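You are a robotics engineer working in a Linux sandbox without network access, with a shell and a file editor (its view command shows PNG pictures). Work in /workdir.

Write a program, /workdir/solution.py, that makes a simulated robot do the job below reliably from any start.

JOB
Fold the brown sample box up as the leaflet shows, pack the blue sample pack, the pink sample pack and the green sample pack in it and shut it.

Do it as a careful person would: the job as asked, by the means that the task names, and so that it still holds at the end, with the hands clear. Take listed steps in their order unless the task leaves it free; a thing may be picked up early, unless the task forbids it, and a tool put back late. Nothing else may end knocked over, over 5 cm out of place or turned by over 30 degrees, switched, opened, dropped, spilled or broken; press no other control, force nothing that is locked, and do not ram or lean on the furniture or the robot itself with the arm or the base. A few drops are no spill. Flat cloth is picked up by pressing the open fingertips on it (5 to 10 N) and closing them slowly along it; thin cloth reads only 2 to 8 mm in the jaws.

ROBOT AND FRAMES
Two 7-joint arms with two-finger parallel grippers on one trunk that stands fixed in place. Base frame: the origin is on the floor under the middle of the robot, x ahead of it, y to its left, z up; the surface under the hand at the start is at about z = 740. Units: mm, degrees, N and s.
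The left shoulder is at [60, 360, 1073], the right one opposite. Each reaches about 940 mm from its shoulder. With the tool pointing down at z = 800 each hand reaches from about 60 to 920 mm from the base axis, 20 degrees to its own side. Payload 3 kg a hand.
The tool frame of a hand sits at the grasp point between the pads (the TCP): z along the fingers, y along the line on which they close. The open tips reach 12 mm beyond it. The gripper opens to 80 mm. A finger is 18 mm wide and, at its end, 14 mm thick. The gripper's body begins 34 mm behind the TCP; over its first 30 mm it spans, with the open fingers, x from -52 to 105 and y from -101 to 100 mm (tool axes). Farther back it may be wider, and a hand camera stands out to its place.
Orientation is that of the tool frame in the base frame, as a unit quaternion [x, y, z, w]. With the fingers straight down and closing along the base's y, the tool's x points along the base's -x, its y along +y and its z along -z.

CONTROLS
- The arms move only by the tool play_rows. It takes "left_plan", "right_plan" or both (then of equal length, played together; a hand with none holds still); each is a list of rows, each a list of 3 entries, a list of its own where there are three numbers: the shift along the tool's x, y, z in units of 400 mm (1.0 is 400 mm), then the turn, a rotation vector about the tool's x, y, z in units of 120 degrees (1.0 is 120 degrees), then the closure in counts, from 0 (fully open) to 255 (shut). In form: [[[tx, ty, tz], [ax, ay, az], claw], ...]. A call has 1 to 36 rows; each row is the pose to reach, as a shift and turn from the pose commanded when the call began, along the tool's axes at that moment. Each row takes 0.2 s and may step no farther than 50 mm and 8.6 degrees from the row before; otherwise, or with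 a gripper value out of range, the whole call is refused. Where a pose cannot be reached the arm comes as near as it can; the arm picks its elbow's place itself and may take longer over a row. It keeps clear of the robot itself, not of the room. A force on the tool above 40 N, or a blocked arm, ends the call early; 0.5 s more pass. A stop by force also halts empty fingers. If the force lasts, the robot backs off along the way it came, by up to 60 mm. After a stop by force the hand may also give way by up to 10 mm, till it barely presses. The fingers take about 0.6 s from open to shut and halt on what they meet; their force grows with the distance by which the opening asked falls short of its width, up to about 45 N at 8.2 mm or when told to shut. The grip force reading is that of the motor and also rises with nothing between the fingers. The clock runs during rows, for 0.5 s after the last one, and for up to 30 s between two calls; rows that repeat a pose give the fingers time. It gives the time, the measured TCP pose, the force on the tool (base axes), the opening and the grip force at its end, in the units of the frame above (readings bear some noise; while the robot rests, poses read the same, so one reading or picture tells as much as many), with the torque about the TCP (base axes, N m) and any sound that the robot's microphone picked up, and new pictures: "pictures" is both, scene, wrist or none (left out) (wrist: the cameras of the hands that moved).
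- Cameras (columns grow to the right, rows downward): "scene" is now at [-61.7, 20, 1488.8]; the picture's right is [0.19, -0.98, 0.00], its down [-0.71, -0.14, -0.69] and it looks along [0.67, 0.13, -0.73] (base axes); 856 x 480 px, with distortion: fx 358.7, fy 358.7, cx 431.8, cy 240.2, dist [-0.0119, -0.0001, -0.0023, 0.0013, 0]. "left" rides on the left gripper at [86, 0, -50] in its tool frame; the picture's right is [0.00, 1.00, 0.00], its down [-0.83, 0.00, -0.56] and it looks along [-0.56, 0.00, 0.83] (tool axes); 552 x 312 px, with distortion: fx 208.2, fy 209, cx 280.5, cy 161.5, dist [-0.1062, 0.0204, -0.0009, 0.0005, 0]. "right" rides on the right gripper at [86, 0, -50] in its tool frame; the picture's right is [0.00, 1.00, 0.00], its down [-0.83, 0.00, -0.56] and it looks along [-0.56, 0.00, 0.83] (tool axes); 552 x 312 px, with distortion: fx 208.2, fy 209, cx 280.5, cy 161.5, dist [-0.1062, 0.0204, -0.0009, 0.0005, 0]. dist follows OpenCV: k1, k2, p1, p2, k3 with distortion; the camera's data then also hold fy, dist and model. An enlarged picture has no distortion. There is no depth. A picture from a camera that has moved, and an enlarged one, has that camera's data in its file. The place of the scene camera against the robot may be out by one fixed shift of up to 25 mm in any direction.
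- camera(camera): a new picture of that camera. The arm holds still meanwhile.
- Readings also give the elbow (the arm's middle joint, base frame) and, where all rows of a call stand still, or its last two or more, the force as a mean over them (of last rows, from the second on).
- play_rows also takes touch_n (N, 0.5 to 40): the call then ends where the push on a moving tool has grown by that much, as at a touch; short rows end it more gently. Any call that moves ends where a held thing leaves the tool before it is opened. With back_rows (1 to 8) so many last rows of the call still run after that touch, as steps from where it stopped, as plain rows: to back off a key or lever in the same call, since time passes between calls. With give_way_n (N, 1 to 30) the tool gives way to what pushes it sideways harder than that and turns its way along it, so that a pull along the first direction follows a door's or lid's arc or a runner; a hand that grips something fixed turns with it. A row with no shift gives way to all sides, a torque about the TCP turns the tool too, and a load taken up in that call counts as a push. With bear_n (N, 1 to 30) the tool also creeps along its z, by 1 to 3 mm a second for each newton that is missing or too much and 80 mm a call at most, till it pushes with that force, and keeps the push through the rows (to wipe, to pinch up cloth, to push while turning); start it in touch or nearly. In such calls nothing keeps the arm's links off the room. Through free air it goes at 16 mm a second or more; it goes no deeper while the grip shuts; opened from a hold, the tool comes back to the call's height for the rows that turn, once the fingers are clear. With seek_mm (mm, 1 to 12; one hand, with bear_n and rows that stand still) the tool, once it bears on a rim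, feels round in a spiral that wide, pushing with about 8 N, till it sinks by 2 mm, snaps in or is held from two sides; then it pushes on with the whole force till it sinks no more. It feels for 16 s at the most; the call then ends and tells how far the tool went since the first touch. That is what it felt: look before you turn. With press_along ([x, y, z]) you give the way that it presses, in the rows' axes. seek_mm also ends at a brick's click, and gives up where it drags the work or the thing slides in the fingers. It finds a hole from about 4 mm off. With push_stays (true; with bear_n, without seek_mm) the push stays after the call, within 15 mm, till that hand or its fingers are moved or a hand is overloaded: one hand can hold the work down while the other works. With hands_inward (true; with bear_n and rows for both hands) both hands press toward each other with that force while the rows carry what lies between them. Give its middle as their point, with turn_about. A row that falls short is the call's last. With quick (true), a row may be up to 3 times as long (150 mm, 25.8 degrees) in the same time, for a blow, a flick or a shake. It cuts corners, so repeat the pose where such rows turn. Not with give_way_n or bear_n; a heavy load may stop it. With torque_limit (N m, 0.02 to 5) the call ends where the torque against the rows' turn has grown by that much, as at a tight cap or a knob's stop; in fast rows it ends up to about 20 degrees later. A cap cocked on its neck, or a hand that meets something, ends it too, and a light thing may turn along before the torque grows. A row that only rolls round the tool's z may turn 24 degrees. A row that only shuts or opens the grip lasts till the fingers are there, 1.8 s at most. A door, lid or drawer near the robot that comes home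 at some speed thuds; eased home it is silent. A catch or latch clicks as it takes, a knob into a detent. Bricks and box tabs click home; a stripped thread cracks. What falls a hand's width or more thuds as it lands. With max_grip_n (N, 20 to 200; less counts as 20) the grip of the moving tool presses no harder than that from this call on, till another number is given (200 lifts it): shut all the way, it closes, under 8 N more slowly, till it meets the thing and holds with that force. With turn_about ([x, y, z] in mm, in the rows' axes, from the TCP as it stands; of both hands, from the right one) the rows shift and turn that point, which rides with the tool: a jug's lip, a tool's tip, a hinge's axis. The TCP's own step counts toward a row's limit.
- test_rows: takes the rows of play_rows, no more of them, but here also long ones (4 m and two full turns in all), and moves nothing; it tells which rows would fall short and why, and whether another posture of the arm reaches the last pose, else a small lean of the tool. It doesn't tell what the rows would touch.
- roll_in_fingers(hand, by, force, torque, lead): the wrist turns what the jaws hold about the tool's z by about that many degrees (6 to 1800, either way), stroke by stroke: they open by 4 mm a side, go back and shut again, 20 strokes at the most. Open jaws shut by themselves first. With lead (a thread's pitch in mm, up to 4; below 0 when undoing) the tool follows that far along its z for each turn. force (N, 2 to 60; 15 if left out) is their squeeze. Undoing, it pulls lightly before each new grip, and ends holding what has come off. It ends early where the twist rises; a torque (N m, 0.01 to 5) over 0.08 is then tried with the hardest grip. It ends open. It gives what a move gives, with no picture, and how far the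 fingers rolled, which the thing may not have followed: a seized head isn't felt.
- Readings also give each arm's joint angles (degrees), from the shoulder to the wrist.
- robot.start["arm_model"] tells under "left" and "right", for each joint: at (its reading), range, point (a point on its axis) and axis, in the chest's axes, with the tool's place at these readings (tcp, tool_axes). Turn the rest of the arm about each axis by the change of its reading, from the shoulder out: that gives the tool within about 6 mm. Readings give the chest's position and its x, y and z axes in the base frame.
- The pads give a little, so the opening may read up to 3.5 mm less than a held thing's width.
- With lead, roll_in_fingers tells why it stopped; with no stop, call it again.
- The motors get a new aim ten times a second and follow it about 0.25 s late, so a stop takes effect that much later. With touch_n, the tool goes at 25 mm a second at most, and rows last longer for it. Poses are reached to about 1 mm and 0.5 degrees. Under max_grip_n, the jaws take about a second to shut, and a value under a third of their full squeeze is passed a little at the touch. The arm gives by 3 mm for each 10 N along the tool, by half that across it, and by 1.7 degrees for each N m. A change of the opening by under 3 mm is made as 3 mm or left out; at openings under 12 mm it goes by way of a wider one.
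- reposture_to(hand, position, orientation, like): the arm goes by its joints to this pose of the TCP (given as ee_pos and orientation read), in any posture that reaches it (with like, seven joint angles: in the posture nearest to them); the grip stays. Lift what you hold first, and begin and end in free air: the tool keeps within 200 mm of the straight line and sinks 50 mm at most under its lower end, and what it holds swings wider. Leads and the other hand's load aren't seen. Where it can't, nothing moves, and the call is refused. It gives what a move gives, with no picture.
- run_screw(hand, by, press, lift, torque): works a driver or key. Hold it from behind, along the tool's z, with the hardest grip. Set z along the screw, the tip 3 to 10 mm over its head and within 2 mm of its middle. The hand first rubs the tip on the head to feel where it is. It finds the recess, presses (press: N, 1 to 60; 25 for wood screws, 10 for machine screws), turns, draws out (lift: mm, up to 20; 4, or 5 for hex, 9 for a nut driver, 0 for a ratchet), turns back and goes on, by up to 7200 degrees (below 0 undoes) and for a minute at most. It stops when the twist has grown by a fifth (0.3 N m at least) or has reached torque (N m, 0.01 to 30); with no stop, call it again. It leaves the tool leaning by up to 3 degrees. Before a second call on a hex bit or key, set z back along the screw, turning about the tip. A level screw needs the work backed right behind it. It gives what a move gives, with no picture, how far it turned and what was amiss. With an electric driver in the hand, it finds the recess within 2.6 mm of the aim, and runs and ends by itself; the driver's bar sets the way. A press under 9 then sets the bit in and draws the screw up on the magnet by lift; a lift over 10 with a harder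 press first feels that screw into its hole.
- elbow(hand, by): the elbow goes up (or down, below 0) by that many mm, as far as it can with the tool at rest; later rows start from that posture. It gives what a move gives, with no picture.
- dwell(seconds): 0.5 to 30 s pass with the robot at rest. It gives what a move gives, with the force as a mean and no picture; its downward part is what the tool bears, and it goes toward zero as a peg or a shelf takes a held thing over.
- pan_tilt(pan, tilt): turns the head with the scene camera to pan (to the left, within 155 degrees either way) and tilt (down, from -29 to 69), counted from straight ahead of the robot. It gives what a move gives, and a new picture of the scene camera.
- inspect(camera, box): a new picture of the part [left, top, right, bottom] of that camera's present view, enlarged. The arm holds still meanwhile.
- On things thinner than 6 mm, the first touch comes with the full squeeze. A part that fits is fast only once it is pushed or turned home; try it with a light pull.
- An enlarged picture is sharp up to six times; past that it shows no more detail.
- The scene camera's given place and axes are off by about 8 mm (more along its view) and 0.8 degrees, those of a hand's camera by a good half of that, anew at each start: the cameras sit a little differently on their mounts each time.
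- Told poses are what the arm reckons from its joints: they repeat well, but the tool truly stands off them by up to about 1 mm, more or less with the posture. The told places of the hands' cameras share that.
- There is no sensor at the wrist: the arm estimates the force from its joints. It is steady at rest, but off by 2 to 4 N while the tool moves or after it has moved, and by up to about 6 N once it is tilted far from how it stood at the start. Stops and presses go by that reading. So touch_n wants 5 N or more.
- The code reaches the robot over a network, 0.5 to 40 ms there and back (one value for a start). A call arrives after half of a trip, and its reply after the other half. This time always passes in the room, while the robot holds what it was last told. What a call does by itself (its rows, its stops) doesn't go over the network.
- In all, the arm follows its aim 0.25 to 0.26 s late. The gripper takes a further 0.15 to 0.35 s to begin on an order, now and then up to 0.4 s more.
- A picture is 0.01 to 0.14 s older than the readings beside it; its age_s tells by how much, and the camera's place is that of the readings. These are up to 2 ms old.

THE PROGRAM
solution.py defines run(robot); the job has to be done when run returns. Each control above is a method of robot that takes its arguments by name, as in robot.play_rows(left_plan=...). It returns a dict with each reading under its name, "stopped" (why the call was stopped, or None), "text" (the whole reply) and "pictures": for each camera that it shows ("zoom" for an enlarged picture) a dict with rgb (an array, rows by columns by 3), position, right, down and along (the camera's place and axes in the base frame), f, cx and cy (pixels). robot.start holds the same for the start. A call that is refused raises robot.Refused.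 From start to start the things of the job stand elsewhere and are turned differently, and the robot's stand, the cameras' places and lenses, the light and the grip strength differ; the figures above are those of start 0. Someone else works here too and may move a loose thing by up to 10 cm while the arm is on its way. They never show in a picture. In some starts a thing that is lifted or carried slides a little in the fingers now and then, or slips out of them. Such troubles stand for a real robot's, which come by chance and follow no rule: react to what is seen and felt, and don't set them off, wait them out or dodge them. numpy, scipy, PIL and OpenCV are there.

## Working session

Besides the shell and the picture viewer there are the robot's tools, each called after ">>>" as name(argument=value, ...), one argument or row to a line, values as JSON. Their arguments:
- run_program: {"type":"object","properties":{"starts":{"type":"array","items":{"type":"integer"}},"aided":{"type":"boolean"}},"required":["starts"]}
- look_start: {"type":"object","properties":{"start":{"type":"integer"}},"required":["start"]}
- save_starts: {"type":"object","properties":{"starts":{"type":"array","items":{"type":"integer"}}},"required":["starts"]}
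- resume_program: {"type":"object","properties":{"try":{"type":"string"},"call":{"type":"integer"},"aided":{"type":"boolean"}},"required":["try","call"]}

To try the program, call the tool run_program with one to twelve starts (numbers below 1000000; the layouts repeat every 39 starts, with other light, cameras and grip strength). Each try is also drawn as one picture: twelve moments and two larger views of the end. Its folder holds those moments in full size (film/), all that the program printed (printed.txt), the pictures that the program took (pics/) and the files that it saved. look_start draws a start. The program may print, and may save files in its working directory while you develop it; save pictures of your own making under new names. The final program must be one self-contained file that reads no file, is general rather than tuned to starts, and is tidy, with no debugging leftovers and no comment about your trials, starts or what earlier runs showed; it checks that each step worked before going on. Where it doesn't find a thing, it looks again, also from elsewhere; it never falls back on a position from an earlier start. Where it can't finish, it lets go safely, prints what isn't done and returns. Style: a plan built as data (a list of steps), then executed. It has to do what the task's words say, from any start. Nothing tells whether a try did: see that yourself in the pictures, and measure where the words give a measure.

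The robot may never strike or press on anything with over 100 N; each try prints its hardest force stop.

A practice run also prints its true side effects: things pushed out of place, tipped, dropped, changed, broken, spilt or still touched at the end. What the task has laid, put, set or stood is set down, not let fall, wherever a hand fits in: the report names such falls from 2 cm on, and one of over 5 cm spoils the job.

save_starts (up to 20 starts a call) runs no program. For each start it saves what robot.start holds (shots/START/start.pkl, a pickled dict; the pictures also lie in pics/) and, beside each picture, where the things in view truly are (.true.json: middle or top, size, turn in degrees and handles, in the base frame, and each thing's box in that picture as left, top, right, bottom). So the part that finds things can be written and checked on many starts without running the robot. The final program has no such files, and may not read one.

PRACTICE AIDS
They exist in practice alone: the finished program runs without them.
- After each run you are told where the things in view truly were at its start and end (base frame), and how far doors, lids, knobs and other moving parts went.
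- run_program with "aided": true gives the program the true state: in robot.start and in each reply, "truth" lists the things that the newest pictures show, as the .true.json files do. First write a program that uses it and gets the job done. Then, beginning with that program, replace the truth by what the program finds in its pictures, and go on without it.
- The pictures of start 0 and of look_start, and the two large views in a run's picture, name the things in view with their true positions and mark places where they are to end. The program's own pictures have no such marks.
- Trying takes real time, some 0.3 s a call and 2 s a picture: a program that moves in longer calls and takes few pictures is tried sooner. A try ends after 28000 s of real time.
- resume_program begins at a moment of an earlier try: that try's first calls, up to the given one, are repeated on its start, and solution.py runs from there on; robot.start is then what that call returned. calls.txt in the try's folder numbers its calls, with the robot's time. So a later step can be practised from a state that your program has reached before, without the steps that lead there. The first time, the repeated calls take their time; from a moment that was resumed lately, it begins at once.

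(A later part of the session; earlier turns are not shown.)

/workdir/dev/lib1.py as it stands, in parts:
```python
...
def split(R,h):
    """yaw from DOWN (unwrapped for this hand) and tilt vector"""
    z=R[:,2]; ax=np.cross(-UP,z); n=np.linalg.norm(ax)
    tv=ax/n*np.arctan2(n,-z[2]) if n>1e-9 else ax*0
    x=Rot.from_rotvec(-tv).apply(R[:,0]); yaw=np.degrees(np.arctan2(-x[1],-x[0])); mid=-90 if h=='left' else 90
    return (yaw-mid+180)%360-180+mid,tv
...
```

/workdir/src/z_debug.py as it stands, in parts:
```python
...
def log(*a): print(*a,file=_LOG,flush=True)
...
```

```bash
cd /workdir && ./S 070
```

```text
== 070_start40 edge 534 left 400 station 614 -40 box(727,-223,174)   b(148,-403,9,69) p(15,-413,9,73) g(-81,-475,9,-74) err(-2.1,-0.6,-0.1)
   44 t65 fold the near side up TROUBLE left hand out of reach, approached as far as the arm can: row 18 (row 18: the arm would meet the other
   last: 44 t65 fold the near side up  box(727,-223,174)   err(-2.1,-0.6,-0.1) end 54
== 070_start41 edge 442 left 500 station 523 -40 box(622,-61,176)   b(142,-338,9,55) p(-9,-325,9,-12) g(-144,-208,9,-29) err(1.8,-0.9,-0.6)
   last: 306 t600 shut the lid  box(559,-37,180) FW89 WT84 IW95 NW90 FW88 F85 BW88 L95  b(-49,1,12,-90) p(-8,3,12,-90) g(41,1,12,-90) err(1.5,0.2,0.1) F-7 end 324
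== 070_start45 edge 386 left 300 station 531 -45 box(572,-347,216)   b(-147,-237,9,51) p(-408,-193,9,-39) g(-220,-155,9,-48) err(-1.0,0.1,0.1)
   103 t180 fold the front ears in TROUBLE stopped in row 1 (right hand): the force on the tool passed its limit at 40 N (the readings are from a
   116 t201 fold the front ears in #2 <- box(529,-45,179) NS78 FS79 err(-3.0,-0.1,0.7)
   213 t417 fold the near wing up #2 <- box(525,-44,180) NBE86 FBE84 FW89 WT88 IW92 err(-3.0,0.8,-0.3)
   230 t464 fold the near wing up #3 <- box(527,-44,179) NBE86 FBE84 FW89 WT88 IW92 err(-2.9,1.1,0.4)
   247 t507 fold the near wing up #4 <- box(529,-43,179) NBE86 FBE84 FW89 WT87 IW92 err(-2.6,0.4,-0.0)
   264 t552 fold the near wing up #5 <- box(532,-43,178) NBE86 FBE84 FW89 WT87 IW92 err(-3.5,1.1,0.6)
   281 t595 fold the near wing up #6 <- box(534,-43,178) NBE85 FBE84 FW89 WT87 IW92 err(-3.0,0.8,0.2)
   281 t595 fold the near wing up #6 <- box(534, FAILED box(537,-42,178) NS89 FS89 NFE90 FFE90 NBE85 FBE84 FW89 WT87 IW92  err(-3.4,0.9,-0.1)
   last: 281 t595 fold the near wing up #6 <- box  box(522,-44,180) NBE86 FBE84 FW89 WT88 IW92  err(-3.4,0.2,0.3) end 298
== 070_start46 edge 438 left 352 station 570 -40 box(592,-219,187)   b(-69,-278,9,34) p(-36,-446,9,-83) g(-228,-347,9,-52) err(0.5,-0.2,0.4)
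   last: 317 t608 shut the lid  box(579,-41,178) FW89 WT85 IW94 NW90 FW88 F86 BW89 L94  b(-49,1,12,-90) p(-9,3,12,-90) g(41,3,12,-90) err(1.1,1.0,0.1) F-12 end 335
== 070_start49 edge 442 left 500 station 570 -40 box(577,4,181)   b(-68,-327,9,4) p(4,-245,9,-7) g(-272,-327,9,36) err(1.4,0.0,-0.2)
   last: 307 t611 shut the lid  box(580,-38,178) FBE91 FW89 WT85 IW94 NW90 FW88 F86 BW89 L94  b(-50,-1,12,-89) p(-9,4,12,-90) g(41,0,12,-89) err(0.9,0.5,0.6) F-11 end 325
== 070_start54 edge 246 left 404 station 435 -40 box(516,-193,171)   b(222,-307,9,47) p(114,-211,9,-4) g(81,-316,9,-78) err(2.0,1.8,-0.5)
   126 t231 fold the back ears in TROUBLE stopped in row 1 (left hand): the force on the tool passed its limit at 40 N (the readings are from af
   140 t253 fold the back ears in #2 <- box(437,-42,179) NS79 FS78 NFE80 FFE80 err(2.0,2.8,0.1)
   175 t326 lift the front wall #2 <- box(439,-40,180) NS78 FS77 NFE80 FFE80 NBE79 FBE79 err(2.2,2.1,-0.5)
   253 t500 fold the far wing up #2 <- box(446,-42,176) NS92 NBE85 FBE88 FW89 WT88 IW91 NW91 FW12 err(3.0,2.0,-0.5)
   253 t500 fold the far wing up #2 <- box(446,- TROUBLE stopped in row 23 (left hand): the force on the tool passed its limit at 40 N (the readings are from a
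   262 t520 fold the far wing up #3 <- box(446,-42,176) NS92 NBE86 FBE88 FW89 WT88 IW91 NW91 FW12 err(2.9,2.0,-0.5)
   278 t558 fold the far wing up #4 <- box(447,-45,173) NS92 NBE86 FBE88 FW89 WT88 IW91 NW91 FW78 err(3.2,2.1,-0.3)
   290 t585 fold the flap up TROUBLE stopped in row 5 (right hand): the force on the tool passed its limit at 40 N (the readings are from a
   302 t605 fold the flap up #2 <- box(449,-42,171) NS92 NBE86 FBE87 FW89 WT88 IW91 NW91 FW99 err(2.9,1.6,-0.2)
   344 t686 pack the blue pack TROUBLE left hand out of reach, approached as far as the arm can: row 11 (row 11: the arm would meet the robot
   350 t695 pack the blue pack #2 <- box(434,-41,180) NBE86 FBE88 FW89 WT86 IW93 NW91 FW99 F56 BW37 err(2.5,1.4,-1.0)  b(138,-253,9,82) p(105,-191,9,49) g(-82,-268,9,-90)
   350 t695 pack the blue pack #2 <- box(434,-41 TROUBLE left hand out of reach, approached as far as the arm can: row 11 (row 11: the arm would meet the robot
   356 t704 pack the blue pack #3 <- box(434,-41,180) NBE86 FBE88 FW89 WT86 IW93 NW91 FW99 F56 BW37 err(2.5,1.0,-1.0)  b(138,-253,9,82) p(105,-191,9,49) g(-82,-268,9,-90)
   356 t704 pack the blue pack #3 <- box(434,-41 TROUBLE left hand out of reach, approached as far as the arm can: row 11 (row 11: the arm would meet the robot
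   362 t712 pack the blue pack #4 <- box(434,-41,180) NBE86 FBE88 FW89 WT86 IW93 NW91 FW99 F56 BW37 err(2.5,1.4,-1.0)  b(138,-253,9,82) p(105,-191,9,49) g(-82,-268,9,-90)
   362 t712 pack the blue pack #4 <- box(434,-41 TROUBLE left hand out of reach, approached as far as the arm can: row 11 (row 11: the arm would meet the robot
   368 t720 pack the blue pack #5 <- box(434,-41,180) NBE86 FBE88 FW89 WT86 IW93 NW91 FW99 F56 BW37 err(2.5,1.4,-1.0)  b(138,-253,9,82) p(105,-191,9,49) g(-82,-268,9,-90)
   368 t720 pack the blue pack #5 <- box(434,-41 TROUBLE left hand out of reach, approached as far as the arm can: row 11 (row 11: the arm would meet the robot
   374 t729 pack the blue pack #6 <- box(434,-41,180) NBE86 FBE88 FW89 WT86 IW93 NW91 FW99 F56 BW37 err(2.5,1.0,-1.0)  b(138,-253,9,82) p(105,-191,9,49) g(-82,-268,9,-90)
   374 t729 pack the blue pack #6 <- box(434,-41 TROUBLE left hand out of reach, approached as far as the arm can: row 11 (row 11: the arm would meet the robot
   374 t729 pack the blue pack #6 <- box(434,-41 FAILED box(434,-41,180) NS90 FS89 NFE90 FFE90 NBE86 FBE88 FW89 WT86 IW93 NW91 FW99 F56 BW37  b(138,-253,9,82) p(105,-191,9,49) g(-82,-268,9,-90) err(2.5,1.0,-1.0)
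   last: 374 t729 pack the blue pack #6 <- box(43  box(434,-41,180) NBE86 FW89 WT86 IW93 NW91 FW99 F56 BW37  err(2.5,1.4,-1.0) end 380
== 070_start57 edge 438 left 448 station 570 -40 box(587,-94,199)   b(-57,-322,9,3) p(-233,-73,9,76) g(-295,-248,9,-84) err(0.4,-1.2,0.3)
   26 t44 fold the near side up TROUBLE stopped in row 2 (left hand): the force on the tool passed its limit at 40 N (the readings are from af
   41 t68 fold the near side up #2 <- box(591,-93,200)  err(0.5,-1.1,-0.4)
   200 t405 fold the near wing up #2 <- box(575,-44,179) NBE88 FBE88 FW89 WT88 IW92 err(0.5,-0.8,-0.1)
   293 t600 pack the pink pack TROUBLE the pink pack is not in the fingers
   318 t641 pack the pink pack #2 <- box(571,-39,181) NBE88 FBE88 FW89 WT85 IW94 NW82 FW87 F53 BW38 err(0.8,-1.4,-0.4)  b(-37,5,12,-90) p(-169,-102,9,-86) g(-219,-271,9,-66)
   344 t684 pack the green pack TROUBLE the green pack is not in the fingers
   358 t708 pack the green pack #2 <- box(570,-42,181) NBE88 FBE88 FW89 WT85 IW94 NW82 FW87 F53 BW37 err(0.2,-1.6,-0.2)  b(-59,3,12,-89) p(-19,5,12,-89) g(-172,-226,9,-70)
   386 t750 shut the lid TROUBLE stopped in row 4 (right hand): the force on the tool passed its limit at 43 N (the readings are from a
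   last: 386 t750 shut the lid  box(569,-42,181) FW89 WT85 IW94 NW82 FW87 F53 BW37  err(0.2,-2.0,0.0) end 404
== 070_start59 edge 534 left 348 station 614 -40 box(722,-265,15)   b(19,433,9,74) p(128,373,9,82) g(237,401,9,-55) err(0.2,0.6,0.2)
   70 t107 bring the blank within reach #2 <- box(718,-212,15)  err(0.2,0.8,-0.1)
   378 t714 shut the lid TROUBLE stopped in row 9 (left hand): the force on the tool passed its limit at 40 N (the readings are from af
   393 t742 shut the lid #2 <- box(648,-41,180) NBE89 FBE89 FW89 WT84 IW95 NW90 FW87 F54 BW46 L23 err(0.0,0.5,-0.5) F+104
   last: 393 t742 shut the lid #2 <- box(648,-41,  box(649,-37,180) FW89 WT84 IW95 NW90 FW88 F85 BW88 L94  b(-50,-0,12,-90) p(-9,3,12,-90) g(42,1,12,-90) err(-0.1,0.2,-0.5) L-5 end 413
== 070_start60 edge 490 left 296 station 570 -49 box(701,-260,191)   b(-10,-456,9,-70) p(-87,-299,9,59) g(46,-323,9,-24) err(2.4,-1.5,0.1)
   315 t598 pack the pink pack TROUBLE left hand out of reach, approached as far as the arm can: row 17 (row 17: the arm is stretched; short 
   321 t610 pack the pink pack #2 <- box(604,-51,180) NBE86 FBE89 FW89 WT84 IW95 NW90 FW86 F53 BW38 err(2.0,-1.0,0.3)  b(-38,2,12,-90) p(-172,-199,9,-90) g(24,-282,9,-90)
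   321 t610 pack the pink pack #2 <- box(604,-51 TROUBLE left hand out of reach, approached as far as the arm can: row 16 (row 16: the arm is stretched; short 
   327 t623 pack the pink pack #3 <- box(604,-51,180) NBE86 FBE89 FW89 WT84 IW95 NW90 FW86 F53 BW38 err(2.0,-1.0,0.3)  b(-38,2,12,-90) p(-172,-199,9,-90) g(24,-282,9,-90)
   last: 381 t708 shut the lid  box(605,-49,180) FW89 WT84 IW95 NW89 FW88 F85 BW88 L94  b(-49,3,12,-90) p(-9,7,12,-90) g(39,3,12,-90) err(2.1,-2.4,-0.0) L-6 end 398
== 070_start64 edge 438 left 348 station 570 -40 box(572,-233,179)   b(73,-347,9,-61) p(-216,-256,9,80) g(-97,-302,9,-55) err(-1.0,-1.9,-0.1)
   78 t129 fold the near side up #2 <- box(573,-232,179)  err(-0.5,-2.2,-0.1)
   233 t461 fold the near wing up #2 <- box(569,-41,179) NBE89 FBE86 FW89 WT88 IW92 err(-1.2,-1.6,0.1)
   250 t504 fold the near wing up #3 <- box(573,-41,178) NBE89 FBE86 FW89 WT88 IW92 err(-1.1,-1.2,0.4)
   267 t548 fold the near wing up #4 <- box(576,-40,178) NBE89 FBE86 FW89 WT88 IW92 err(-1.2,-1.9,-0.0)
   285 t594 fold the near wing up #5 <- box(579,-40,178) NBE89 FBE86 FW89 WT87 IW92 err(-1.4,-1.1,-0.4)
   302 t636 fold the near wing up #6 <- box(581,-39,177) NBE89 FBE86 FW89 WT87 IW92 err(-0.9,-2.1,0.4)
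   302 t636 fold the near wing up #6 <- box(581, FAILED box(584,-39,177) NS89 FS89 NFE90 FFE90 NBE89 FBE86 FW89 WT87 IW92  err(-0.9,-1.8,0.0)
   last: 302 t636 fold the near wing up #6 <- box  box(566,-41,179) FBE86 FW89 WT88 IW92  err(-0.8,-1.6,0.5) end 319
== 070_start67 edge 394 left 348 station 511 -40 box(566,-166,194)   b(-18,-342,9,-59) p(-138,-257,9,86) g(-247,-312,9,38) err(1.0,-1.6,-0.4)
   25 t39 clear the packs off the work place TROUBLE the blue pack is not in the fingers
   39 t57 clear the packs off the work place #2 <- box(566,-166,194)  err(1.0,-1.6,-0.4)  b(-17,-342,9,-54) p(-138,-257,9,86) g(-247,-312,9,38)
   last: 344 t635 shut the lid  box(519,-41,178) FW89 WT85 IW94 NW90 FW88 F86 BW88 L94  b(-48,3,12,89) p(-8,3,12,89) g(41,2,12,89) err(1.1,-0.5,-0.7) end 361
== 070_start71 edge 438 left 348 station 570 -40 box(687,-308,190)   b(6,-502,9,-12) p(7,-359,9,83) g(-167,-353,9,50) err(0.0,-2.2,-0.3)
   247 t468 fold the near wing up #2 <- box(572,-41,179) NBE88 FBE87 FW89 WT88 IW92 NW5 err(-0.5,-2.0,0.2)
   264 t512 fold the near wing up #3 <- box(586,-33,185) NBE88 FBE87 FW89 WT87 IW92 NW3 err(-0.8,-2.2,0.7)
   last: 410 t785 shut the lid  box(570,-38,180) FW89 WT84 IW95 NW89 FW88 F85 BW88 L95  b(-50,3,12,-89) p(-10,6,12,-89) g(41,4,12,-90) err(-0.8,-2.4,0.2) F-4 L-5 end 429
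```

```bash
cd /workdir && for s in 64 45 71 46 49; do echo == $s; grep -A22 -m1 "fold the near wing up" runs/070_start$s/log.txt | cut -c1-150 | head -16; done
```

```text
== 64
216 t417 fold the near wing up 
      217 L[144.3 195.8 20.1] f[0.2 -0.9 0.4] w0.0 g32 R[-44.8 253.5 22.9] f[0.8 -0.9 0.3] w0.0 g34 box(566,-41,179) NS89 FS89 NFE90 FFE90 NBE89 FBE86
      219 L[104.6 195.5 17.2] f[-0.2 -2.8 4.6] w0.0 g32 box(566,-41,179) NS89 FS89 NFE90 FFE90 NBE89 FBE86 FW89 WT88 IW92
      220 L[143.5 195.0 20.7] f[-0.3 -1.3 -0.4] w0.0 g32 box(566,-41,179) NS89 FS89 NFE90 FFE90 NBE89 FBE86 FW89 WT88 IW92
      221 L[144.0 195.2 15.5] f[-0.3 -1.8 1.3] w0.0 g32 R[-44.5 253.3 15.8] f[4.4 0.9 14.2] w0.0 g34 box(566,-41,179) NS89 FS89 NFE90 FFE90 NBE89 FBE8
      222 R[-44.6 253.6 14.9] f[6.1 1.1 20.4] w0.0 g34 box(566,-41,179) NS89 FS89 NFE90 FFE90 NBE89 FBE86 FW89 WT88 IW92
      223 R[-44.6 253.5 14.8] f[6.7 1.4 22.8] w0.0 g34 box(566,-41,179) NS89 FS89 NFE90 FFE90 NBE89 FBE86 FW89 WT88 IW92
      224 L[136.0 195.4 15.4] f[8.9 -3.7 2.5] w0.0 g32 box(567,-41,179) NS89 FS89 NFE90 FFE90 NBE89 FBE86 FW89 WT88 IW92
      225 L[116.8 195.6 46.5] f[1.7 -1.3 0.1] w0.0 g31 box(570,-41,179) NS89 FS89 NFE90 FFE90 NBE89 FBE86 FW89 WT88 IW92
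      226 L[143.9 195.6 17.6] f[0.0 -1.5 0.9] w0.0 g32 box(570,-41,179) NS89 FS89 NFE90 FFE90 NBE89 FBE86 FW89 WT88 IW92
      227 L[78.7 195.4 19.2] f[0.5 -1.3 1.9] w0.0 g32 box(570,-41,179) NS89 FS89 NFE90 FFE90 NBE89 FBE86 FW89 WT88 IW92
      229 L[108.8 194.9 87.3] f[0.3 0.5 -0.7] w0.0 g31 R[-44.7 254.0 87.1] f[2.4 -0.4 -0.9] w0.0 g34 box(569,-41,179) NS89 FS89 NFE90 FFE90 NBE89 FBE8
      230 L[100.1 -541.8 190.1] f[0.0 -0.5 -0.3] w0.0 g32 R[90.9 457.8 189.9] f[1.8 -0.3 -0.2] w0.0 g34 box(569,-41,179) NS89 FS89 NFE90 FFE90 NBE89 F
233 t461 fold the near wing up #2 <- box(569,-41,179) NS89 FS89 NFE90 FFE90 NBE89 FBE86 FW89 WT88 IW92 err(-1.2,-1.6,0.1) 
      234 L[144.0 195.7 19.6] f[0.3 -2.0 0.5] w0.0 g32 R[-44.5 253.5 23.5] f[1.1 -0.1 -0.1] w0.0 g34 box(569,-41,179) NS89 FS89 NFE90 FFE90 NBE89 FBE8
      236 L[105.0 195.5 17.1] f[0.9 -2.4 4.7] w0.0 g32 box(569,-41,179) NS89 FS89 NFE90 FFE90 NBE89 FBE86 FW89 WT88 IW92
== 45
197 t371 fold the near wing up 
      198 L[143.6 194.8 19.3] f[2.0 0.5 -1.4] w0.0 g26 R[-44.7 253.9 23.1] f[-0.1 0.4 1.7] w0.0 g30 box(522,-44,180) NS89 FS89 NFE90 FFE90 NBE86 FBE84
      200 L[103.8 195.1 17.0] f[2.2 -1.7 3.2] w0.0 g26 box(522,-45,180) NS89 FS89 NFE90 FFE90 NBE86 FBE84 FW89 WT88 IW92
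      201 L[143.7 195.2 19.8] f[0.5 -1.4 0.0] w0.0 g26 box(522,-45,180) NS89 FS89 NFE90 FFE90 NBE86 FBE84 FW89 WT88 IW92
      202 L[143.5 195.2 14.1] f[-0.1 -1.2 0.2] w0.0 g27 R[-45.1 253.7 15.6] f[2.3 2.1 15.2] w0.0 g29 box(522,-44,180) NS89 FS89 NFE90 FFE90 NBE86 FBE8
      203 R[-45.0 253.7 14.7] f[3.9 2.4 23.8] w0.0 g30 box(522,-44,180) NS89 FS89 NFE90 FFE90 NBE86 FBE84 FW89 WT88 IW92
      204 L[134.8 195.0 15.2] f[7.0 -5.1 3.0] w0.0 g26 box(523,-44,180) NS89 FS89 NFE90 FFE90 NBE86 FBE84 FW89 WT88 IW92
      205 L[116.4 194.6 45.4] f[1.2 -1.4 -0.3] w0.0 g26 box(525,-44,180) NS89 FS89 NFE90 FFE90 NBE86 FBE84 FW89 WT88 IW92
      206 L[143.8 195.2 17.3] f[0.7 -1.4 0.8] w0.0 g26 box(525,-44,180) NS89 FS89 NFE90 FFE90 NBE86 FBE84 FW89 WT88 IW92
      207 L[77.9 195.9 19.5] f[2.6 0.7 0.4] w0.0 g26 box(525,-44,180) NS89 FS89 NFE90 FFE90 NBE86 FBE84 FW89 WT88 IW92
      209 L[108.8 195.2 87.3] f[-0.3 0.3 -1.2] w0.0 g26 R[-44.5 254.3 86.3] f[-1.5 1.1 1.5] w0.0 g29 box(525,-44,180) NS89 FS89 NFE90 FFE90 NBE86 FBE8
      210 L[45.7 -544.1 190.0] f[-0.5 0.7 0.1] w0.0 g26 R[50.5 456.3 190.3] f[-0.4 -0.3 2.3] w0.0 g30 box(525,-44,180) NS89 FS89 NFE90 FFE90 NBE86 FBE
213 t417 fold the near wing up #2 <- box(525,-44,180) NS89 FS89 NFE90 FFE90 NBE86 FBE84 FW89 WT88 IW92 err(-3.0,0.8,-0.3) 
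      214 L[143.8 194.8 18.8] f[1.0 -0.8 -0.4] w0.0 g27 R[-44.3 253.5 23.3] f[-2.2 1.0 1.3] w0.0 g30 box(525,-44,180) NS89 FS89 NFE90 FFE90 NBE86 FBE8
      216 L[104.7 194.6 16.9] f[1.8 -1.4 6.0] w0.0 g27 box(525,-44,180) NS89 FS89 NFE90 FFE90 NBE86 FBE84 FW89 WT88 IW92
      217 L[144.0 195.5 20.4] f[-0.5 -1.1 -1.7] w0.0 g27 box(525,-44,180) NS89 FS89 NFE90 FFE90 NBE86 FBE84 FW89 WT88 IW92
== 71
230 t424 fold the near wing up 
      231 L[143.6 195.4 20.0] f[-0.5 1.7 1.1] w0.0 g25 R[-45.0 253.5 23.2] f[-1.1 -1.1 -1.3] w0.0 g27 box(567,-41,180) NS89 FS89 NFE90 FFE90 NBE89 FBE
      233 L[104.4 195.7 17.8] f[-1.0 0.2 5.5] w0.0 g25 box(567,-41,180) NS89 FS89 NFE90 FFE90 NBE89 FBE87 FW89 WT88 IW92
      234 L[143.7 194.7 21.7] f[-1.4 1.2 -0.4] w0.0 g25 box(567,-41,180) NS89 FS89 NFE90 FFE90 NBE88 FBE87 FW89 WT88 IW92
      235 L[144.1 195.5 15.9] f[-0.5 0.5 0.6] w0.0 g25 R[-45.0 253.7 15.9] f[4.1 0.9 13.0] w0.0 g27 box(567,-41,180) NS89 FS89 NFE90 FFE90 NBE88 FBE87
      236 R[-45.2 253.8 15.3] f[6.2 2.1 19.3] w0.0 g27 box(567,-41,180) NS89 FS89 NFE90 FFE90 NBE88 FBE87 FW89 WT88 IW92
      237 R[-45.2 253.8 15.2] f[6.5 1.7 20.3] w0.0 g28 box(567,-41,180) NS89 FS89 NFE90 FFE90 NBE88 FBE87 FW89 WT88 IW92
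      238 L[136.0 195.3 15.8] f[8.3 -2.9 1.8] w0.0 g24 box(569,-41,180) NS89 FS89 NFE90 FFE90 NBE88 FBE87 FW89 WT88 IW92
      239 L[117.0 194.9 46.4] f[1.3 0.8 0.8] w0.0 g25 box(571,-41,179) NS89 FS89 NFE90 FFE90 NBE88 FBE87 FW89 WT88 IW92 NW3
      240 L[144.2 194.8 18.3] f[-0.6 0.5 0.7] w0.0 g24 box(571,-41,179) NS89 FS89 NFE90 FFE90 NBE88 FBE87 FW89 WT88 IW92 NW3
      241 L[78.6 195.1 20.5] f[-0.3 1.5 2.0] w0.0 g25 box(573,-41,179) NS89 FS89 NFE90 FFE90 NBE88 FBE87 FW89 WT88 IW92 NW5
      243 L[108.9 195.1 88.2] f[-0.3 0.3 0.9] w0.0 g24 R[-44.7 253.3 87.5] f[-1.3 0.4 -1.5] w0.0 g27 box(572,-41,179) NS89 FS89 NFE90 FFE90 NBE88 FBE8
      244 L[98.6 -542.7 190.0] f[-1.0 0.6 0.0] w0.0 g25 R[94.5 457.5 189.5] f[0.5 0.0 -1.8] w0.0 g28 box(572,-41,179) NS89 FS89 NFE90 FFE90 NBE88 FBE8
247 t468 fold the near wing up #2 <- box(572,-41,179) NS89 FS89 NFE90 FFE90 NBE88 FBE87 FW89 WT88 IW92 NW5 err(-0.5,-2.0,0.2) 
      248 L[144.1 195.8 20.0] f[-1.1 1.5 0.2] w0.0 g25 R[-45.1 253.9 23.1] f[0.6 1.0 -0.7] w0.0 g28 box(572,-41,179) NS89 FS89 NFE90 FFE90 NBE88 FBE87
      250 L[104.3 195.6 15.6] f[-0.7 -0.7 0.7] w0.0 g25 box(586,-32,185) NS89 FS89 NFE90 FFE90 NBE88 FBE87 FW89 WT88 IW92 NW4
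== 46
180 t352 fold the near wing up 
      181 L[144.6 195.6 19.8] f[1.4 2.4 1.9] w0.0 g22 R[-45.6 253.3 23.1] f[-0.7 0.4 -0.5] w0.0 g25 box(573,-43,179) NS89 FS89 NFE90 FFE90 NBE88 FBE88
      183 L[104.8 195.8 17.5] f[2.2 -0.7 6.1] w0.0 g23 box(573,-43,179) NS89 FS89 NFE90 FFE90 NBE88 FBE88 FW89 WT88 IW92
      184 L[143.9 195.3 21.7] f[0.5 0.1 0.8] w0.0 g22 box(573,-43,179) NS89 FS89 NFE90 FFE90 NBE88 FBE88 FW89 WT88 IW92
      185 L[144.3 194.9 15.4] f[2.8 0.6 2.5] w0.0 g23 R[-45.5 253.1 16.0] f[2.4 2.0 13.2] w0.0 g24 box(573,-43,179) NS89 FS89 NFE90 FFE90 NBE88 FBE88 
      186 R[-45.5 253.1 15.5] f[4.6 2.7 20.7] w0.0 g24 box(573,-43,179) NS89 FS89 NFE90 FFE90 NBE88 FBE88 FW89 WT88 IW92
      187 R[-45.5 253.1 15.5] f[4.8 2.5 21.4] w0.0 g24 box(573,-43,179) NS89 FS89 NFE90 FFE90 NBE88 FBE88 FW89 WT88 IW92
      188 L[137.1 195.6 15.7] f[13.1 -3.3 5.7] w0.0 g23 box(575,-43,179) NS89 FS89 NFE90 FFE90 NBE88 FBE88 FW89 WT88 IW92
      189 L[120.3 195.0 47.0] f[10.3 -2.8 4.9] w0.0 g23 box(576,-43,179) NS89 FS89 NFE90 FFE90 NBE88 FBE88 FW89 WT88 IW92 NW53
      190 L[144.1 195.8 17.7] f[1.6 1.5 0.9] w0.0 g22 box(576,-43,179) NS89 FS89 NFE90 FFE90 NBE88 FBE88 FW89 WT88 IW92 NW23
      191 L[76.5 196.0 23.2] f[-1.3 1.7 7.2] w0.0 g22 box(577,-43,179) NS89 FS89 NFE90 FFE90 NBE88 FBE88 FW89 WT88 IW92 NW156
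      193 L[108.7 195.4 87.9] f[0.1 1.9 1.6] w0.0 g22 R[-44.9 254.2 86.5] f[-1.0 0.8 -0.1] w0.0 g24 box(576,-43,179) NS89 FS89 NFE90 FFE90 NBE88 FBE88
      194 L[109.9 -541.8 189.8] f[0.6 0.9 1.3] w0.0 g22 R[100.0 458.8 189.7] f[-0.1 -0.6 -0.2] w0.0 g24 box(576,-43,179) NS89 FS89 NFE90 FFE90 NBE88 F
    ok box(576,-43,179) NS89 FS89 NFE90 FFE90 NBE88 FBE88 FW89 WT88 IW92 NW91  err(1.2,0.8,0.1) 
197 t395 fold the far wing up 
      198 L[35.2 181.7 23.3] f[2.2 1.3 1.9] w0.0 g22 R[-144.0 242.2 19.6] f[-1.2 0.2 -0.1] w0.0 g24 box(576,-43,179) NS89 FS89 NFE90 FFE90 NBE94 FBE88
== 49
160 t330 fold the near wing up 
      161 L[144.4 195.9 19.6] f[1.1 -1.9 -0.1] w0.0 g28 R[-45.5 253.6 23.0] f[0.4 0.9 0.6] w0.0 g28 box(573,-42,180) NS89 FS89 NFE90 FFE90 NBE87 FBE89
      163 L[104.7 196.1 17.2] f[0.7 -1.7 5.3] w0.0 g29 box(573,-42,180) NS89 FS89 NFE90 FFE90 NBE87 FBE89 FW89 WT88 IW92
      164 L[143.4 195.7 20.7] f[1.2 -1.9 0.2] w0.0 g28 box(573,-42,180) NS89 FS89 NFE90 FFE90 NBE87 FBE89 FW89 WT88 IW92
      165 L[144.2 195.7 15.3] f[0.5 -1.7 -0.5] w0.0 g29 R[-46.0 253.7 16.1] f[5.0 1.7 14.0] w0.0 g28 box(573,-42,180) NS89 FS89 NFE90 FFE90 NBE87 FBE8
      166 R[-45.8 253.5 15.4] f[7.2 2.1 21.5] w0.0 g29 box(573,-42,180) NS89 FS89 NFE90 FFE90 NBE87 FBE88 FW89 WT88 IW92
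      167 R[-45.8 253.5 15.4] f[7.5 1.9 22.0] w0.0 g29 box(573,-42,180) NS89 FS89 NFE90 FFE90 NBE87 FBE88 FW89 WT88 IW92
      168 R[-45.9 253.5 15.3] f[8.1 2.1 24.3] w0.0 g29 box(573,-42,180) NS89 FS89 NFE90 FFE90 NBE87 FBE88 FW89 WT88 IW92
      169 L[136.7 195.4 15.1] f[9.5 -4.2 2.3] w0.0 g29 box(576,-42,180) NS89 FS89 NFE90 FFE90 NBE87 FBE88 FW89 WT88 IW92
      170 L[120.6 194.8 46.3] f[8.8 -4.1 4.3] w0.0 g28 box(579,-41,180) NS89 FS89 NFE90 FFE90 NBE87 FBE88 FW89 WT88 IW92 NW52
      171 L[144.2 195.6 18.1] f[-1.2 -0.2 0.6] w0.0 g29 box(579,-41,180) NS89 FS89 NFE90 FFE90 NBE87 FBE88 FW89 WT88 IW92 NW22
      172 L[77.3 195.9 23.0] f[0.8 -1.5 4.3] w0.0 g29 box(579,-41,180) NS89 FS89 NFE90 FFE90 NBE87 FBE88 FW89 WT88 IW92 NW154
      174 L[108.7 195.3 86.9] f[0.3 -1.2 0.1] w0.0 g29 R[-45.3 253.5 86.6] f[-1.1 1.7 -0.3] w0.0 g29 box(578,-41,179) NS89 FS89 NFE90 FFE90 NBE87 FBE8
      175 L[102.0 -542.2 190.3] f[-1.4 -0.5 0.5] w0.0 g29 R[106.2 457.8 189.7] f[-0.7 0.5 -0.9] w0.0 g29 box(578,-41,179) NS89 FS89 NFE90 FFE90 NBE87 
    ok box(578,-41,179) NS89 FS89 NFE90 FFE90 NBE87 FBE88 FW89 WT88 IW92 NW90  err(1.4,-0.1,0.5) 
178 t375 fold the far wing up 
```

```bash
cd /workdir && cat > dev/lg.py <<'E'
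import re,glob,sys,numpy as np
def parse(d):
    steps=[]
    for l in open(d+'/log.txt'):
        m=re.match(r'(\d+) t(\d+) (.*?)( #\d)?( <-.*)? *$',l)
        if m: steps.append(dict(n=int(m[1]),what=m[3].strip(),k=m[4] or '',rows=[],notes=[])); continue
        if not steps: continue
        m=re.match(r'      (\d+) (.*)',l)
        if m:
            r=dict(n=int(m[1]),txt=m[2])
            for h,p,f,w in re.findall(r'([LR])\[(.*?)\] f\[(.*?)\] w([\d.]+)',m[2]): r[h]=(np.array(p.split(),float),np.array(f.split(),float),float(w))
            b=re.search(r'box\((-?\d+),(-?\d+),(\d+)',m[2])
            if b: r['box']=np.array(b.groups(),float)
            steps[-1]['rows'].append(r)
        else: steps[-1]['notes'].append(l.strip())
    return steps
E
cat > dev/e1.py <<'E'
exec(open('dev/lg.py').read())
np.set_printoptions(precision=1,suppress=True)
for key,ab in (('near side','NS'),('far side','FS'),('lift the front','FW'),('near wing','NW'),('far wing','FW'),('flap','F')):
  print(key)
  for d in sorted(glob.glob(f'runs/{sys.argv[1]}*')):
    for s in parse(d):
        if key in s['what'] and s['rows']:
            R=s['rows']; 
            for i in range(2,len(R)):
                h=[h for h in 'LR' if h in R[i]]
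                if len(h)==1 and R[i][h[0]][0][2]>35 and h[0] in R[i-1]:
                    h=h[0]; ang=re.findall(r' '+ab+r'(\d+)',R[i]['txt']); 
                    print('  ',d[-2:],s['k'],h,R[i-1][h][1],'top',R[i][h][1],ang[-1:] ,R[i].get('box',0)-R[0].get('box',0)); break
E
python3 dev/e1.py 070
```

```text
near side
   40  L [ 9.7 -1.5  5.9] top [ 0.6  0.8 -0.3] [] [2. 1. 0.]
   41  L [17.  -3.5  4.8] top [11.1 -1.6  4. ] ['54'] [4. 0. 0.]
   45  R [17.   1.4  7.8] top [9.3 1.2 5.2] ['54'] [2. 0. 0.]
   46  R [10.8  4.   2.9] top [8.  2.1 4.9] ['55'] [3. 0. 1.]
   49  L [10.1 -3.4  2.5] top [ 8.7 -1.6  3.4] ['53'] [4. 1. 0.]
   54  L [15.8 -1.5  4.1] top [12.2 -4.   4.6] ['55'] [3. 0. 0.]
   57  R [ 1.4  0.8 -0.9] top [ 1.5 -1.3  0.4] [] [4. 0. 1.]
   57  #2 R [16.7 -3.3  7.6] top [10.1  2.4  4.3] ['53'] [3. 0. 0.]
   59  L [10.5 -2.2  0.4] top [ 9.9 -1.7  3.3] ['53'] [4. 0. 0.]
   60  R [14.8  2.8  7.3] top [9.3 1.2 6.7] ['54'] [6. 0. 0.]
   64  L [ 8.5 -3.3  2.3] top [ 0.3 -0.5  0.1] [] [2. 1. 0.]
   64  #2 L [ 8.4 -4.4  0.1] top [ 0.  -0.3 -0.3] ['12'] [2. 0. 0.]
   67  R [15.9  3.6  8.7] top [12.3  0.8  7. ] ['50'] [4. 0. 0.]
   71  R [12.3  1.8  5.2] top [8.8 1.  2.8] ['52'] [4. 0. 0.]
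far side
   41  R [-14.8   0.4  -0.7] top [-8.7  3.7  3. ] ['55'] [ 0. -1. -1.]
   45  R [-18.5   2.1  -0.3] top [-9.5  4.8  6.2] ['57'] [-1. -2. -1.]
   46  R [-15.4   1.1  -0.9] top [-9.1  3.6  3.4] ['56'] [-1. -1. -1.]
   49  R [-14.4  -1.6  -2.9] top [-8.2  4.   3. ] ['56'] [ 0. -1.  0.]
   54  R [-11.4  -1.4   2.5] top [-8.2  3.2  4.1] ['54'] [0. 0. 0.]
   57  R [-12.7  -2.3   0. ] top [-6.7  2.6  2.4] ['55'] [ 0. -1. -1.]
   59  R [-11.7  -2.9   6.9] top [-11.5  -2.    3.4] ['51'] [4. 1. 1.]
   60  R [-12.7  -0.5   3.4] top [-8.4  3.1  4.7] ['55'] [ 0. -2. -1.]
   64  R [-14.1   1.2   0. ] top [-7.7  2.4  3.8] ['57'] [-2. -1. -1.]
   67  R [-12.4  -0.1  -1. ] top [-7.8  2.7  4.8] ['55'] [-1. -1. -1.]
   71  R [-15.7   1.7  -0.3] top [-9.8  2.9  3.7] ['57'] [-1. -1.  0.]
lift the front
   41  L [  4.8 -14.7   5.3] top [-0.5 -4.3  3. ] ['53'] [ 0.  0. -1.]
   45  L [  1.2 -10.6   1.5] top [ 0.1 -2.9  2.6] ['54'] [ 0.  0. -1.]
   46  L [  5.  -12.3   7.3] top [ 0.2 -2.9  6. ] ['52'] [0. 0. 0.]
   49  L [  4.  -15.2   5.7] top [-0.8 -4.5  3.9] ['53'] [1. 0. 0.]
   54  L [-1.  -2.2 -1.5] top [-0.3 -1.8 -1.9] [] [0. 0. 0.]
   54  #2 L [  1.5 -13.6   4.9] top [-1.8 -5.1  2.6] ['52'] [0. 0. 0.]
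   57  L [  3.1 -17.2   8.4] top [-0.7 -4.3  4.2] ['52'] [1. 0. 0.]
   59  L [  2.2 -12.9   7.5] top [-2.9 -4.7  4.1] ['54'] [0. 0. 0.]
   60  L [  6.6 -17.3   3.6] top [ 0.7 -3.9  1.1] ['50'] [1. 0. 0.]
   64  L [  3.8 -17.1   4.7] top [-2.  -4.2  1.5] ['50'] [1. 0. 0.]
   67  L [  2.1 -16.7   3.4] top [-0.6 -3.9  2.9] ['51'] [ 1.  0. -1.]
   71  L [  2.5 -14.    6.6] top [-2.8 -3.4  3.8] ['53'] [ 1.  0. -1.]
near wing
   41  L [11.8 -2.8 -1.2] top [ 8.9 -6.2  1.7] ['51'] [ 3. -1.  0.]
   45  L [ 7.  -5.1  3. ] top [ 1.2 -1.4 -0.3] [] [3. 0. 0.]
   45  #2 L [ 7.2 -2.1  0.9] top [ 1.6 -0.5 -2.3] [] [ 2.  0. -1.]
   45  #3 L [ 8.  -2.7  1. ] top [ 0.2  0.6 -0.8] [] [2. 1. 0.]
   45  #4 L [ 7.4 -1.6  0.2] top [ 1.8  0.9 -0.5] [] [ 3.  0. -1.]
   45  #5 L [ 8.4 -1.6  0.4] top [ 2.1  1.5 -1.1] [] [2. 0. 0.]
   45  #6 L [ 6.4 -1.   2.7] top [1.7 0.5 0.5] [] [3. 1. 0.]
   46  L [13.1 -3.3  5.7] top [10.3 -2.8  4.9] ['53'] [3. 0. 0.]
   49  L [ 9.5 -4.2  2.3] top [ 8.8 -4.1  4.3] ['52'] [6. 1. 0.]
   54  L [12.7 -3.4  3.1] top [10.1 -6.7  3.4] ['51'] [6. 0. 0.]
   57  L [ 9.5 -4.7  2.7] top [-0.4 -0.5 -0.1] [] [3. 0. 0.]
   57  #2 L [ 7.8 -4.3  3.2] top [-0.8 -1.7  0. ] ['5'] [ 5.  1. -1.]
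   59  L [ 8.7 -2.1  1.3] top [ 9.9 -4.4  4. ] ['51'] [3. 0. 0.]
   60  L [12.3 -3.5 -0.7] top [11.1 -3.  -0.6] ['53'] [ 4.  0. -1.]
   64  L [ 8.9 -3.7  2.5] top [ 1.7 -1.3  0.1] [] [4. 0. 0.]
   64  #2 L [ 7.8 -3.8  1. ] top [ 0.9 -1.2 -0.7] [] [ 4.  0. -1.]
   64  #3 L [ 8.  -4.7  1.4] top [ 1.1 -1.2 -1. ] [] [3. 1. 0.]
   64  #4 L [ 7.2 -3.8  0.6] top [ 1.6 -2.1 -2.1] [] [3. 0. 0.]
   64  #5 L [ 8.8 -4.1  1.7] top [ 0.1 -0.9  0.6] [] [ 3.  1. -1.]
   64  #6 L [ 8.  -3.6  1.8] top [ 0.7 -1.4 -1.3] [] [4. 0. 0.]
   67  L [ 9.8 -3.3  1.1] top [ 6.8 -3.   1.4] ['50'] [ 5. -1.  0.]
   71  L [ 8.3 -2.9  1.8] top [1.3 0.8 0.8] ['3'] [ 4.  0. -1.]
   71  #2 L [17.3 -6.2  4.7] top [-0.9 -0.8  0.1] ['4'] [14.  9.  6.]
   71  #3 L [ 9.7 -2.3  4.9] top [ 4.9 -1.3 -0.4] ['52'] [4. 1. 0.]
far wing
   41  R [-11.2   0.5   0.2] top [-10.6   3.7   0.5] ['52'] [ 1. -1. -1.]
   46  R [-10.3   1.4   0.4] top [-8.2  2.8  1.9] ['53'] [ 2. -2. -1.]
   49  R [-11.7   0.5  -0.7] top [-9.7  1.8  1.7] ['52'] [ 1. -1.  0.]
   54  R [-6.2  4.6  0.7] top [-0.   0.8  0.4] ['12'] [ 1. -1. -2.]
   54  #2 L [ 0.1 -1.1 -1.1] top [-1.5 -1.7 -1.1] ['12'] [0. 0. 0.]
   54  #3 R [-8.   5.1  1.5] top [-7.8  4.8 -1.3] ['49'] [ 1. -1. -2.]
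   57  R [-9.7 -0.5  0.4] top [-7.5  1.2  2.7] ['52'] [ 1. -1. -1.]
   59  R [-12.8   2.1   1.2] top [-5.9  5.7  3.2] ['54'] [ 2. -2. -1.]
   60  R [-10.7   1.1   1.4] top [-7.8  2.3  3. ] ['51'] [ 1. -1.  0.]
   67  R [-12.5   2.9   0.1] top [-8.3  3.6  3.5] ['55'] [ 2. -2. -1.]
   71  R [-11.9   0.1  -0.2] top [-8.1  1.7  0.2] ['54'] [ 2. -2. -1.]
flap
   41  R [-1.  13.9 -0.1] top [0.6 8.9 5.6] ['57'] [ 1. -1.  0.]
   46  R [ 0.1 14.3  1.9] top [ 2.3 10.6  7.2] ['58'] [1. 0. 0.]
   49  R [-0.5 15.3  3.9] top [0.4 9.7 6.1] ['58'] [1. 0. 0.]
   54  R [-1.4  1.9  2.2] top [-0.8  0.8 -1.6] [] [ 2.  3. -2.]
   54  #2 R [ 2.8 22.3  8.1] top [ 1.7 13.   8.2] ['61'] [1. 0. 0.]
   57  R [-0.  11.2  1.7] top [-0.2  7.7  6.5] ['56'] [ 1. -1.  0.]
   59  R [ 0.8 14.5  4.1] top [2.1 9.4 5.7] ['57'] [ 2. -1.  1.]
   60  R [ 4.3 13.5  7.9] top [0.5 7.8 6.4] ['56'] [ 0. -1.  1.]
   67  R [ 0.6 12.2  3.8] top [1.5 9.9 7.7] ['54'] [1. 0. 0.]
   71  R [-2.1  9.2  1. ] top [-1.3  6.7  4.1] ['55'] [ 1. -1.  0.]
```

```bash
cd /workdir && sh() { grep -A$3 -m1 "$2" runs/070_start$1/log.txt | sed -E 's/ (NS|FS|NFE|FFE|NBE|FBE)[0-9]+//g' | cut -c1-170; }; sh 45 "fold the front ears in" 8; sh 54 "fold the back ears in" 8; sh 57 "fold the near side up" 9; sh 54 "fold the flap up" 10; sh 40 "fold the near side up" 12
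```

```text
103 t180 fold the front ears in 
      104 L[-100.8 -107.9 73.8] f[1.5 -1.3 0.5] w30.0 g0 R[0.1 190.5 20.1] f[-0.3 0.4 1.8] w0.0 g29 box(531,-46,179)
      106 R[0.2 189.6 14.6] f[3.7 4.6 22.2] w0.0 g30 box(531,-46,179)
      107 L[-96.1 -108.3 39.5] f[-0.4 -0.5 0.1] w30.0 g0 box(531,-46,179)
   ! 108 stopped in row 1 (right hand): the force on the tool passed its limit at 40 N (the readings are from after the stop); th
      108 L[-96.8 -109.3 40.0] f[-0.9 -0.3 -0.2] w2.7 g38 box(529,-45,180)
   TROUBLE stopped in row 1 (right hand): the force on the tool passed its limit at 40 N (the readings are from after the stop); the commanded pose is now the measured on
      109 L[-96.8 -109.3 39.9] f[-1.0 0.1 -0.1] w32.7 g0 box(529,-45,179)
      110 L[-105.2 -109.0 99.1] f[-0.2 0.2 -0.8] w32.7 g0 box(529,-45,179)
126 t231 fold the back ears in 
      127 L[0.1 -160.0 20.6] f[-0.7 0.2 -1.4] w0.0 g34 R[-103.1 108.8 73.0] f[0.2 2.0 -0.4] w30.1 g0 box(435,-41,179)
      129 L[0.1 -160.4 14.9] f[3.4 -3.8 21.4] w0.0 g34 box(435,-41,179)
      130 L[0.1 -160.4 15.0] f[2.7 -3.0 18.1] w0.0 g34 box(435,-41,179)
      131 R[-97.7 108.1 38.8] f[0.1 0.2 -0.1] w30.1 g0 box(435,-41,179)
   ! 132 stopped in row 1 (left hand): the force on the tool passed its limit at 40 N (the readings are from after the stop); the
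      132 R[-97.8 108.7 38.2] f[-0.3 0.5 0.8] w2.5 g44 box(437,-41,179)
   TROUBLE stopped in row 1 (left hand): the force on the tool passed its limit at 40 N (the readings are from after the stop); the commanded pose is now the measured one
      133 R[-97.8 108.6 38.2] f[-0.2 0.2 0.6] w32.5 g0 box(437,-41,179)
26 t44 fold the near side up 
      27 L[-34.4 -8.6 23.4] f[-1.1 -0.7 1.6] w0.0 g24 R[157.5 11.8 20.1] f[2.0 -1.3 -1.1] w0.0 g23 box(587,-94,199) 
      29 L[-35.3 -8.4 16.4] f[1.2 -4.4 12.6] w0.0 g23 R[157.2 11.9 14.7] f[2.3 0.9 4.9] w0.0 g24 box(587,-95,199) 
      30 L[-35.2 -8.0 15.5] f[0.8 -3.4 19.7] w0.0 g24 box(587,-95,199) 
      31 L[-35.2 -8.0 15.2] f[1.6 -4.0 23.4] w0.0 g24 box(587,-95,199) 
      32 R[151.5 12.6 14.9] f[2.5 1.6 1.8] w0.0 g23 box(587,-95,199) 
      33 R[148.0 12.6 14.8] f[15.6 4.2 5.1] w0.0 g24 box(589,-94,199) 
   ! 34 stopped in row 2 (left hand): the force on the tool passed its limit at 40 N (the readings are from after the stop); the
      34 R[147.0 13.0 14.9] f[1.4 0.8 -0.9] w0.0 g24 box(591,-94,200) 
   TROUBLE stopped in row 2 (left hand): the force on the tool passed its limit at 40 N (the readings are from after the stop); the commanded pose is now the measured one
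290 t585 fold the flap up 
      291 L[0.1 176.7 23.3] f[-0.8 -2.5 -0.8] w0.0 g0 R[-10.2 339.7 17.2] f[-0.5 -0.1 0.6] w0.0 g34 box(447,-45,173) FW89 WT88 IW91 NW91 FW99
   ! 293 stopped in row 5 (right hand): the force on the tool passed its limit at 40 N (the readings are from after the stop); th
      293 L[-0.8 177.2 16.7] f[0.3 -2.8 0.8] w0.0 g0 R[-9.6 341.4 12.5] f[-0.5 0.4 -0.4] w9.9 g0 box(447,-45,173) FW89 WT88 IW91 NW91 FW99
   TROUBLE stopped in row 5 (right hand): the force on the tool passed its limit at 40 N (the readings are from after the stop); the commanded pose is now the measured on
      294 R[-9.6 341.3 12.4] f[-1.4 1.9 2.2] w40.0 g0 box(449,-42,171) FW89 WT88 IW91 NW91 FW99
      295 R[-10.4 341.2 72.3] f[-0.8 0.8 -1.6] w40.0 g0 box(449,-42,171) FW89 WT88 IW91 NW91 FW99
      296 L[-0.8 165.2 75.1] f[0.3 -0.2 0.0] w0.0 g0 box(449,-42,171) FW89 WT88 IW91 NW91 FW99
      297 L[53.5 -541.8 189.2] f[0.1 -0.4 -0.6] w0.0 g0 box(449,-42,171) FW89 WT88 IW91 NW91 FW99
      298 R[-82.5 450.4 189.9] f[1.9 0.8 0.8] w40.0 g0 box(449,-42,171) FW89 WT88 IW91 NW91 FW99
302 t605 fold the flap up #2 <- box(449,-42,171) FW89 WT88 IW91 NW91 FW99 err(2.9,1.6,-0.2) 
44 t65 fold the near side up 
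      45 L[157.1 -47.1 19.5] f[-0.8 0.8 1.0] w0.0 g21 R[-34.5 -25.9 22.3] f[-0.1 2.3 0.0] w0.0 g22 box(727,-223,174) 
      47 L[156.6 -47.7 14.4] f[-1.4 1.8 3.3] w0.0 g21 R[-34.8 -25.8 16.1] f[5.9 3.1 13.4] w0.0 g21 box(727,-223,174) 
      48 R[-35.8 -26.1 15.3] f[6.8 4.0 18.7] w0.0 g22 box(727,-222,174) 
      49 R[-35.8 -26.1 15.2] f[6.0 4.3 20.4] w0.0 g21 box(727,-222,174) 
      50 R[-35.9 -26.2 15.2] f[6.8 4.6 22.3] w0.0 g21 box(728,-222,174) 
      51 L[152.1 -47.4 14.4] f[4.8 0.9 4.0] w0.0 g22 box(728,-222,174) 
      52 L[147.3 -47.3 14.5] f[9.7 -1.5 5.9] w0.0 g22 box(728,-222,174) 
   ! 53 left hand out of reach, approached as far as the arm can: row 18 (row 18: the arm would meet the other arm; short by 3.0 mm and 0.0 degrees)
      53 L[131.5 -47.2 47.0] f[0.6 0.8 -0.3] w0.0 g22 box(729,-222,174) 
   TROUBLE left hand out of reach, approached as far as the arm can: row 18 (row 18: the arm would meet the other arm; short by 3.0 mm and 0.0 degrees)
   ! 54 left hand out of reach, approached as far as the arm can: row 2 (row 2: the arm would meet the other arm; short by 14.0 mm and 0.0 degrees)
      54 L[130.3 -50.5 63.0] f[0.8 0.5 -1.0] w0.0 g22 box(729,-222,174) 
```

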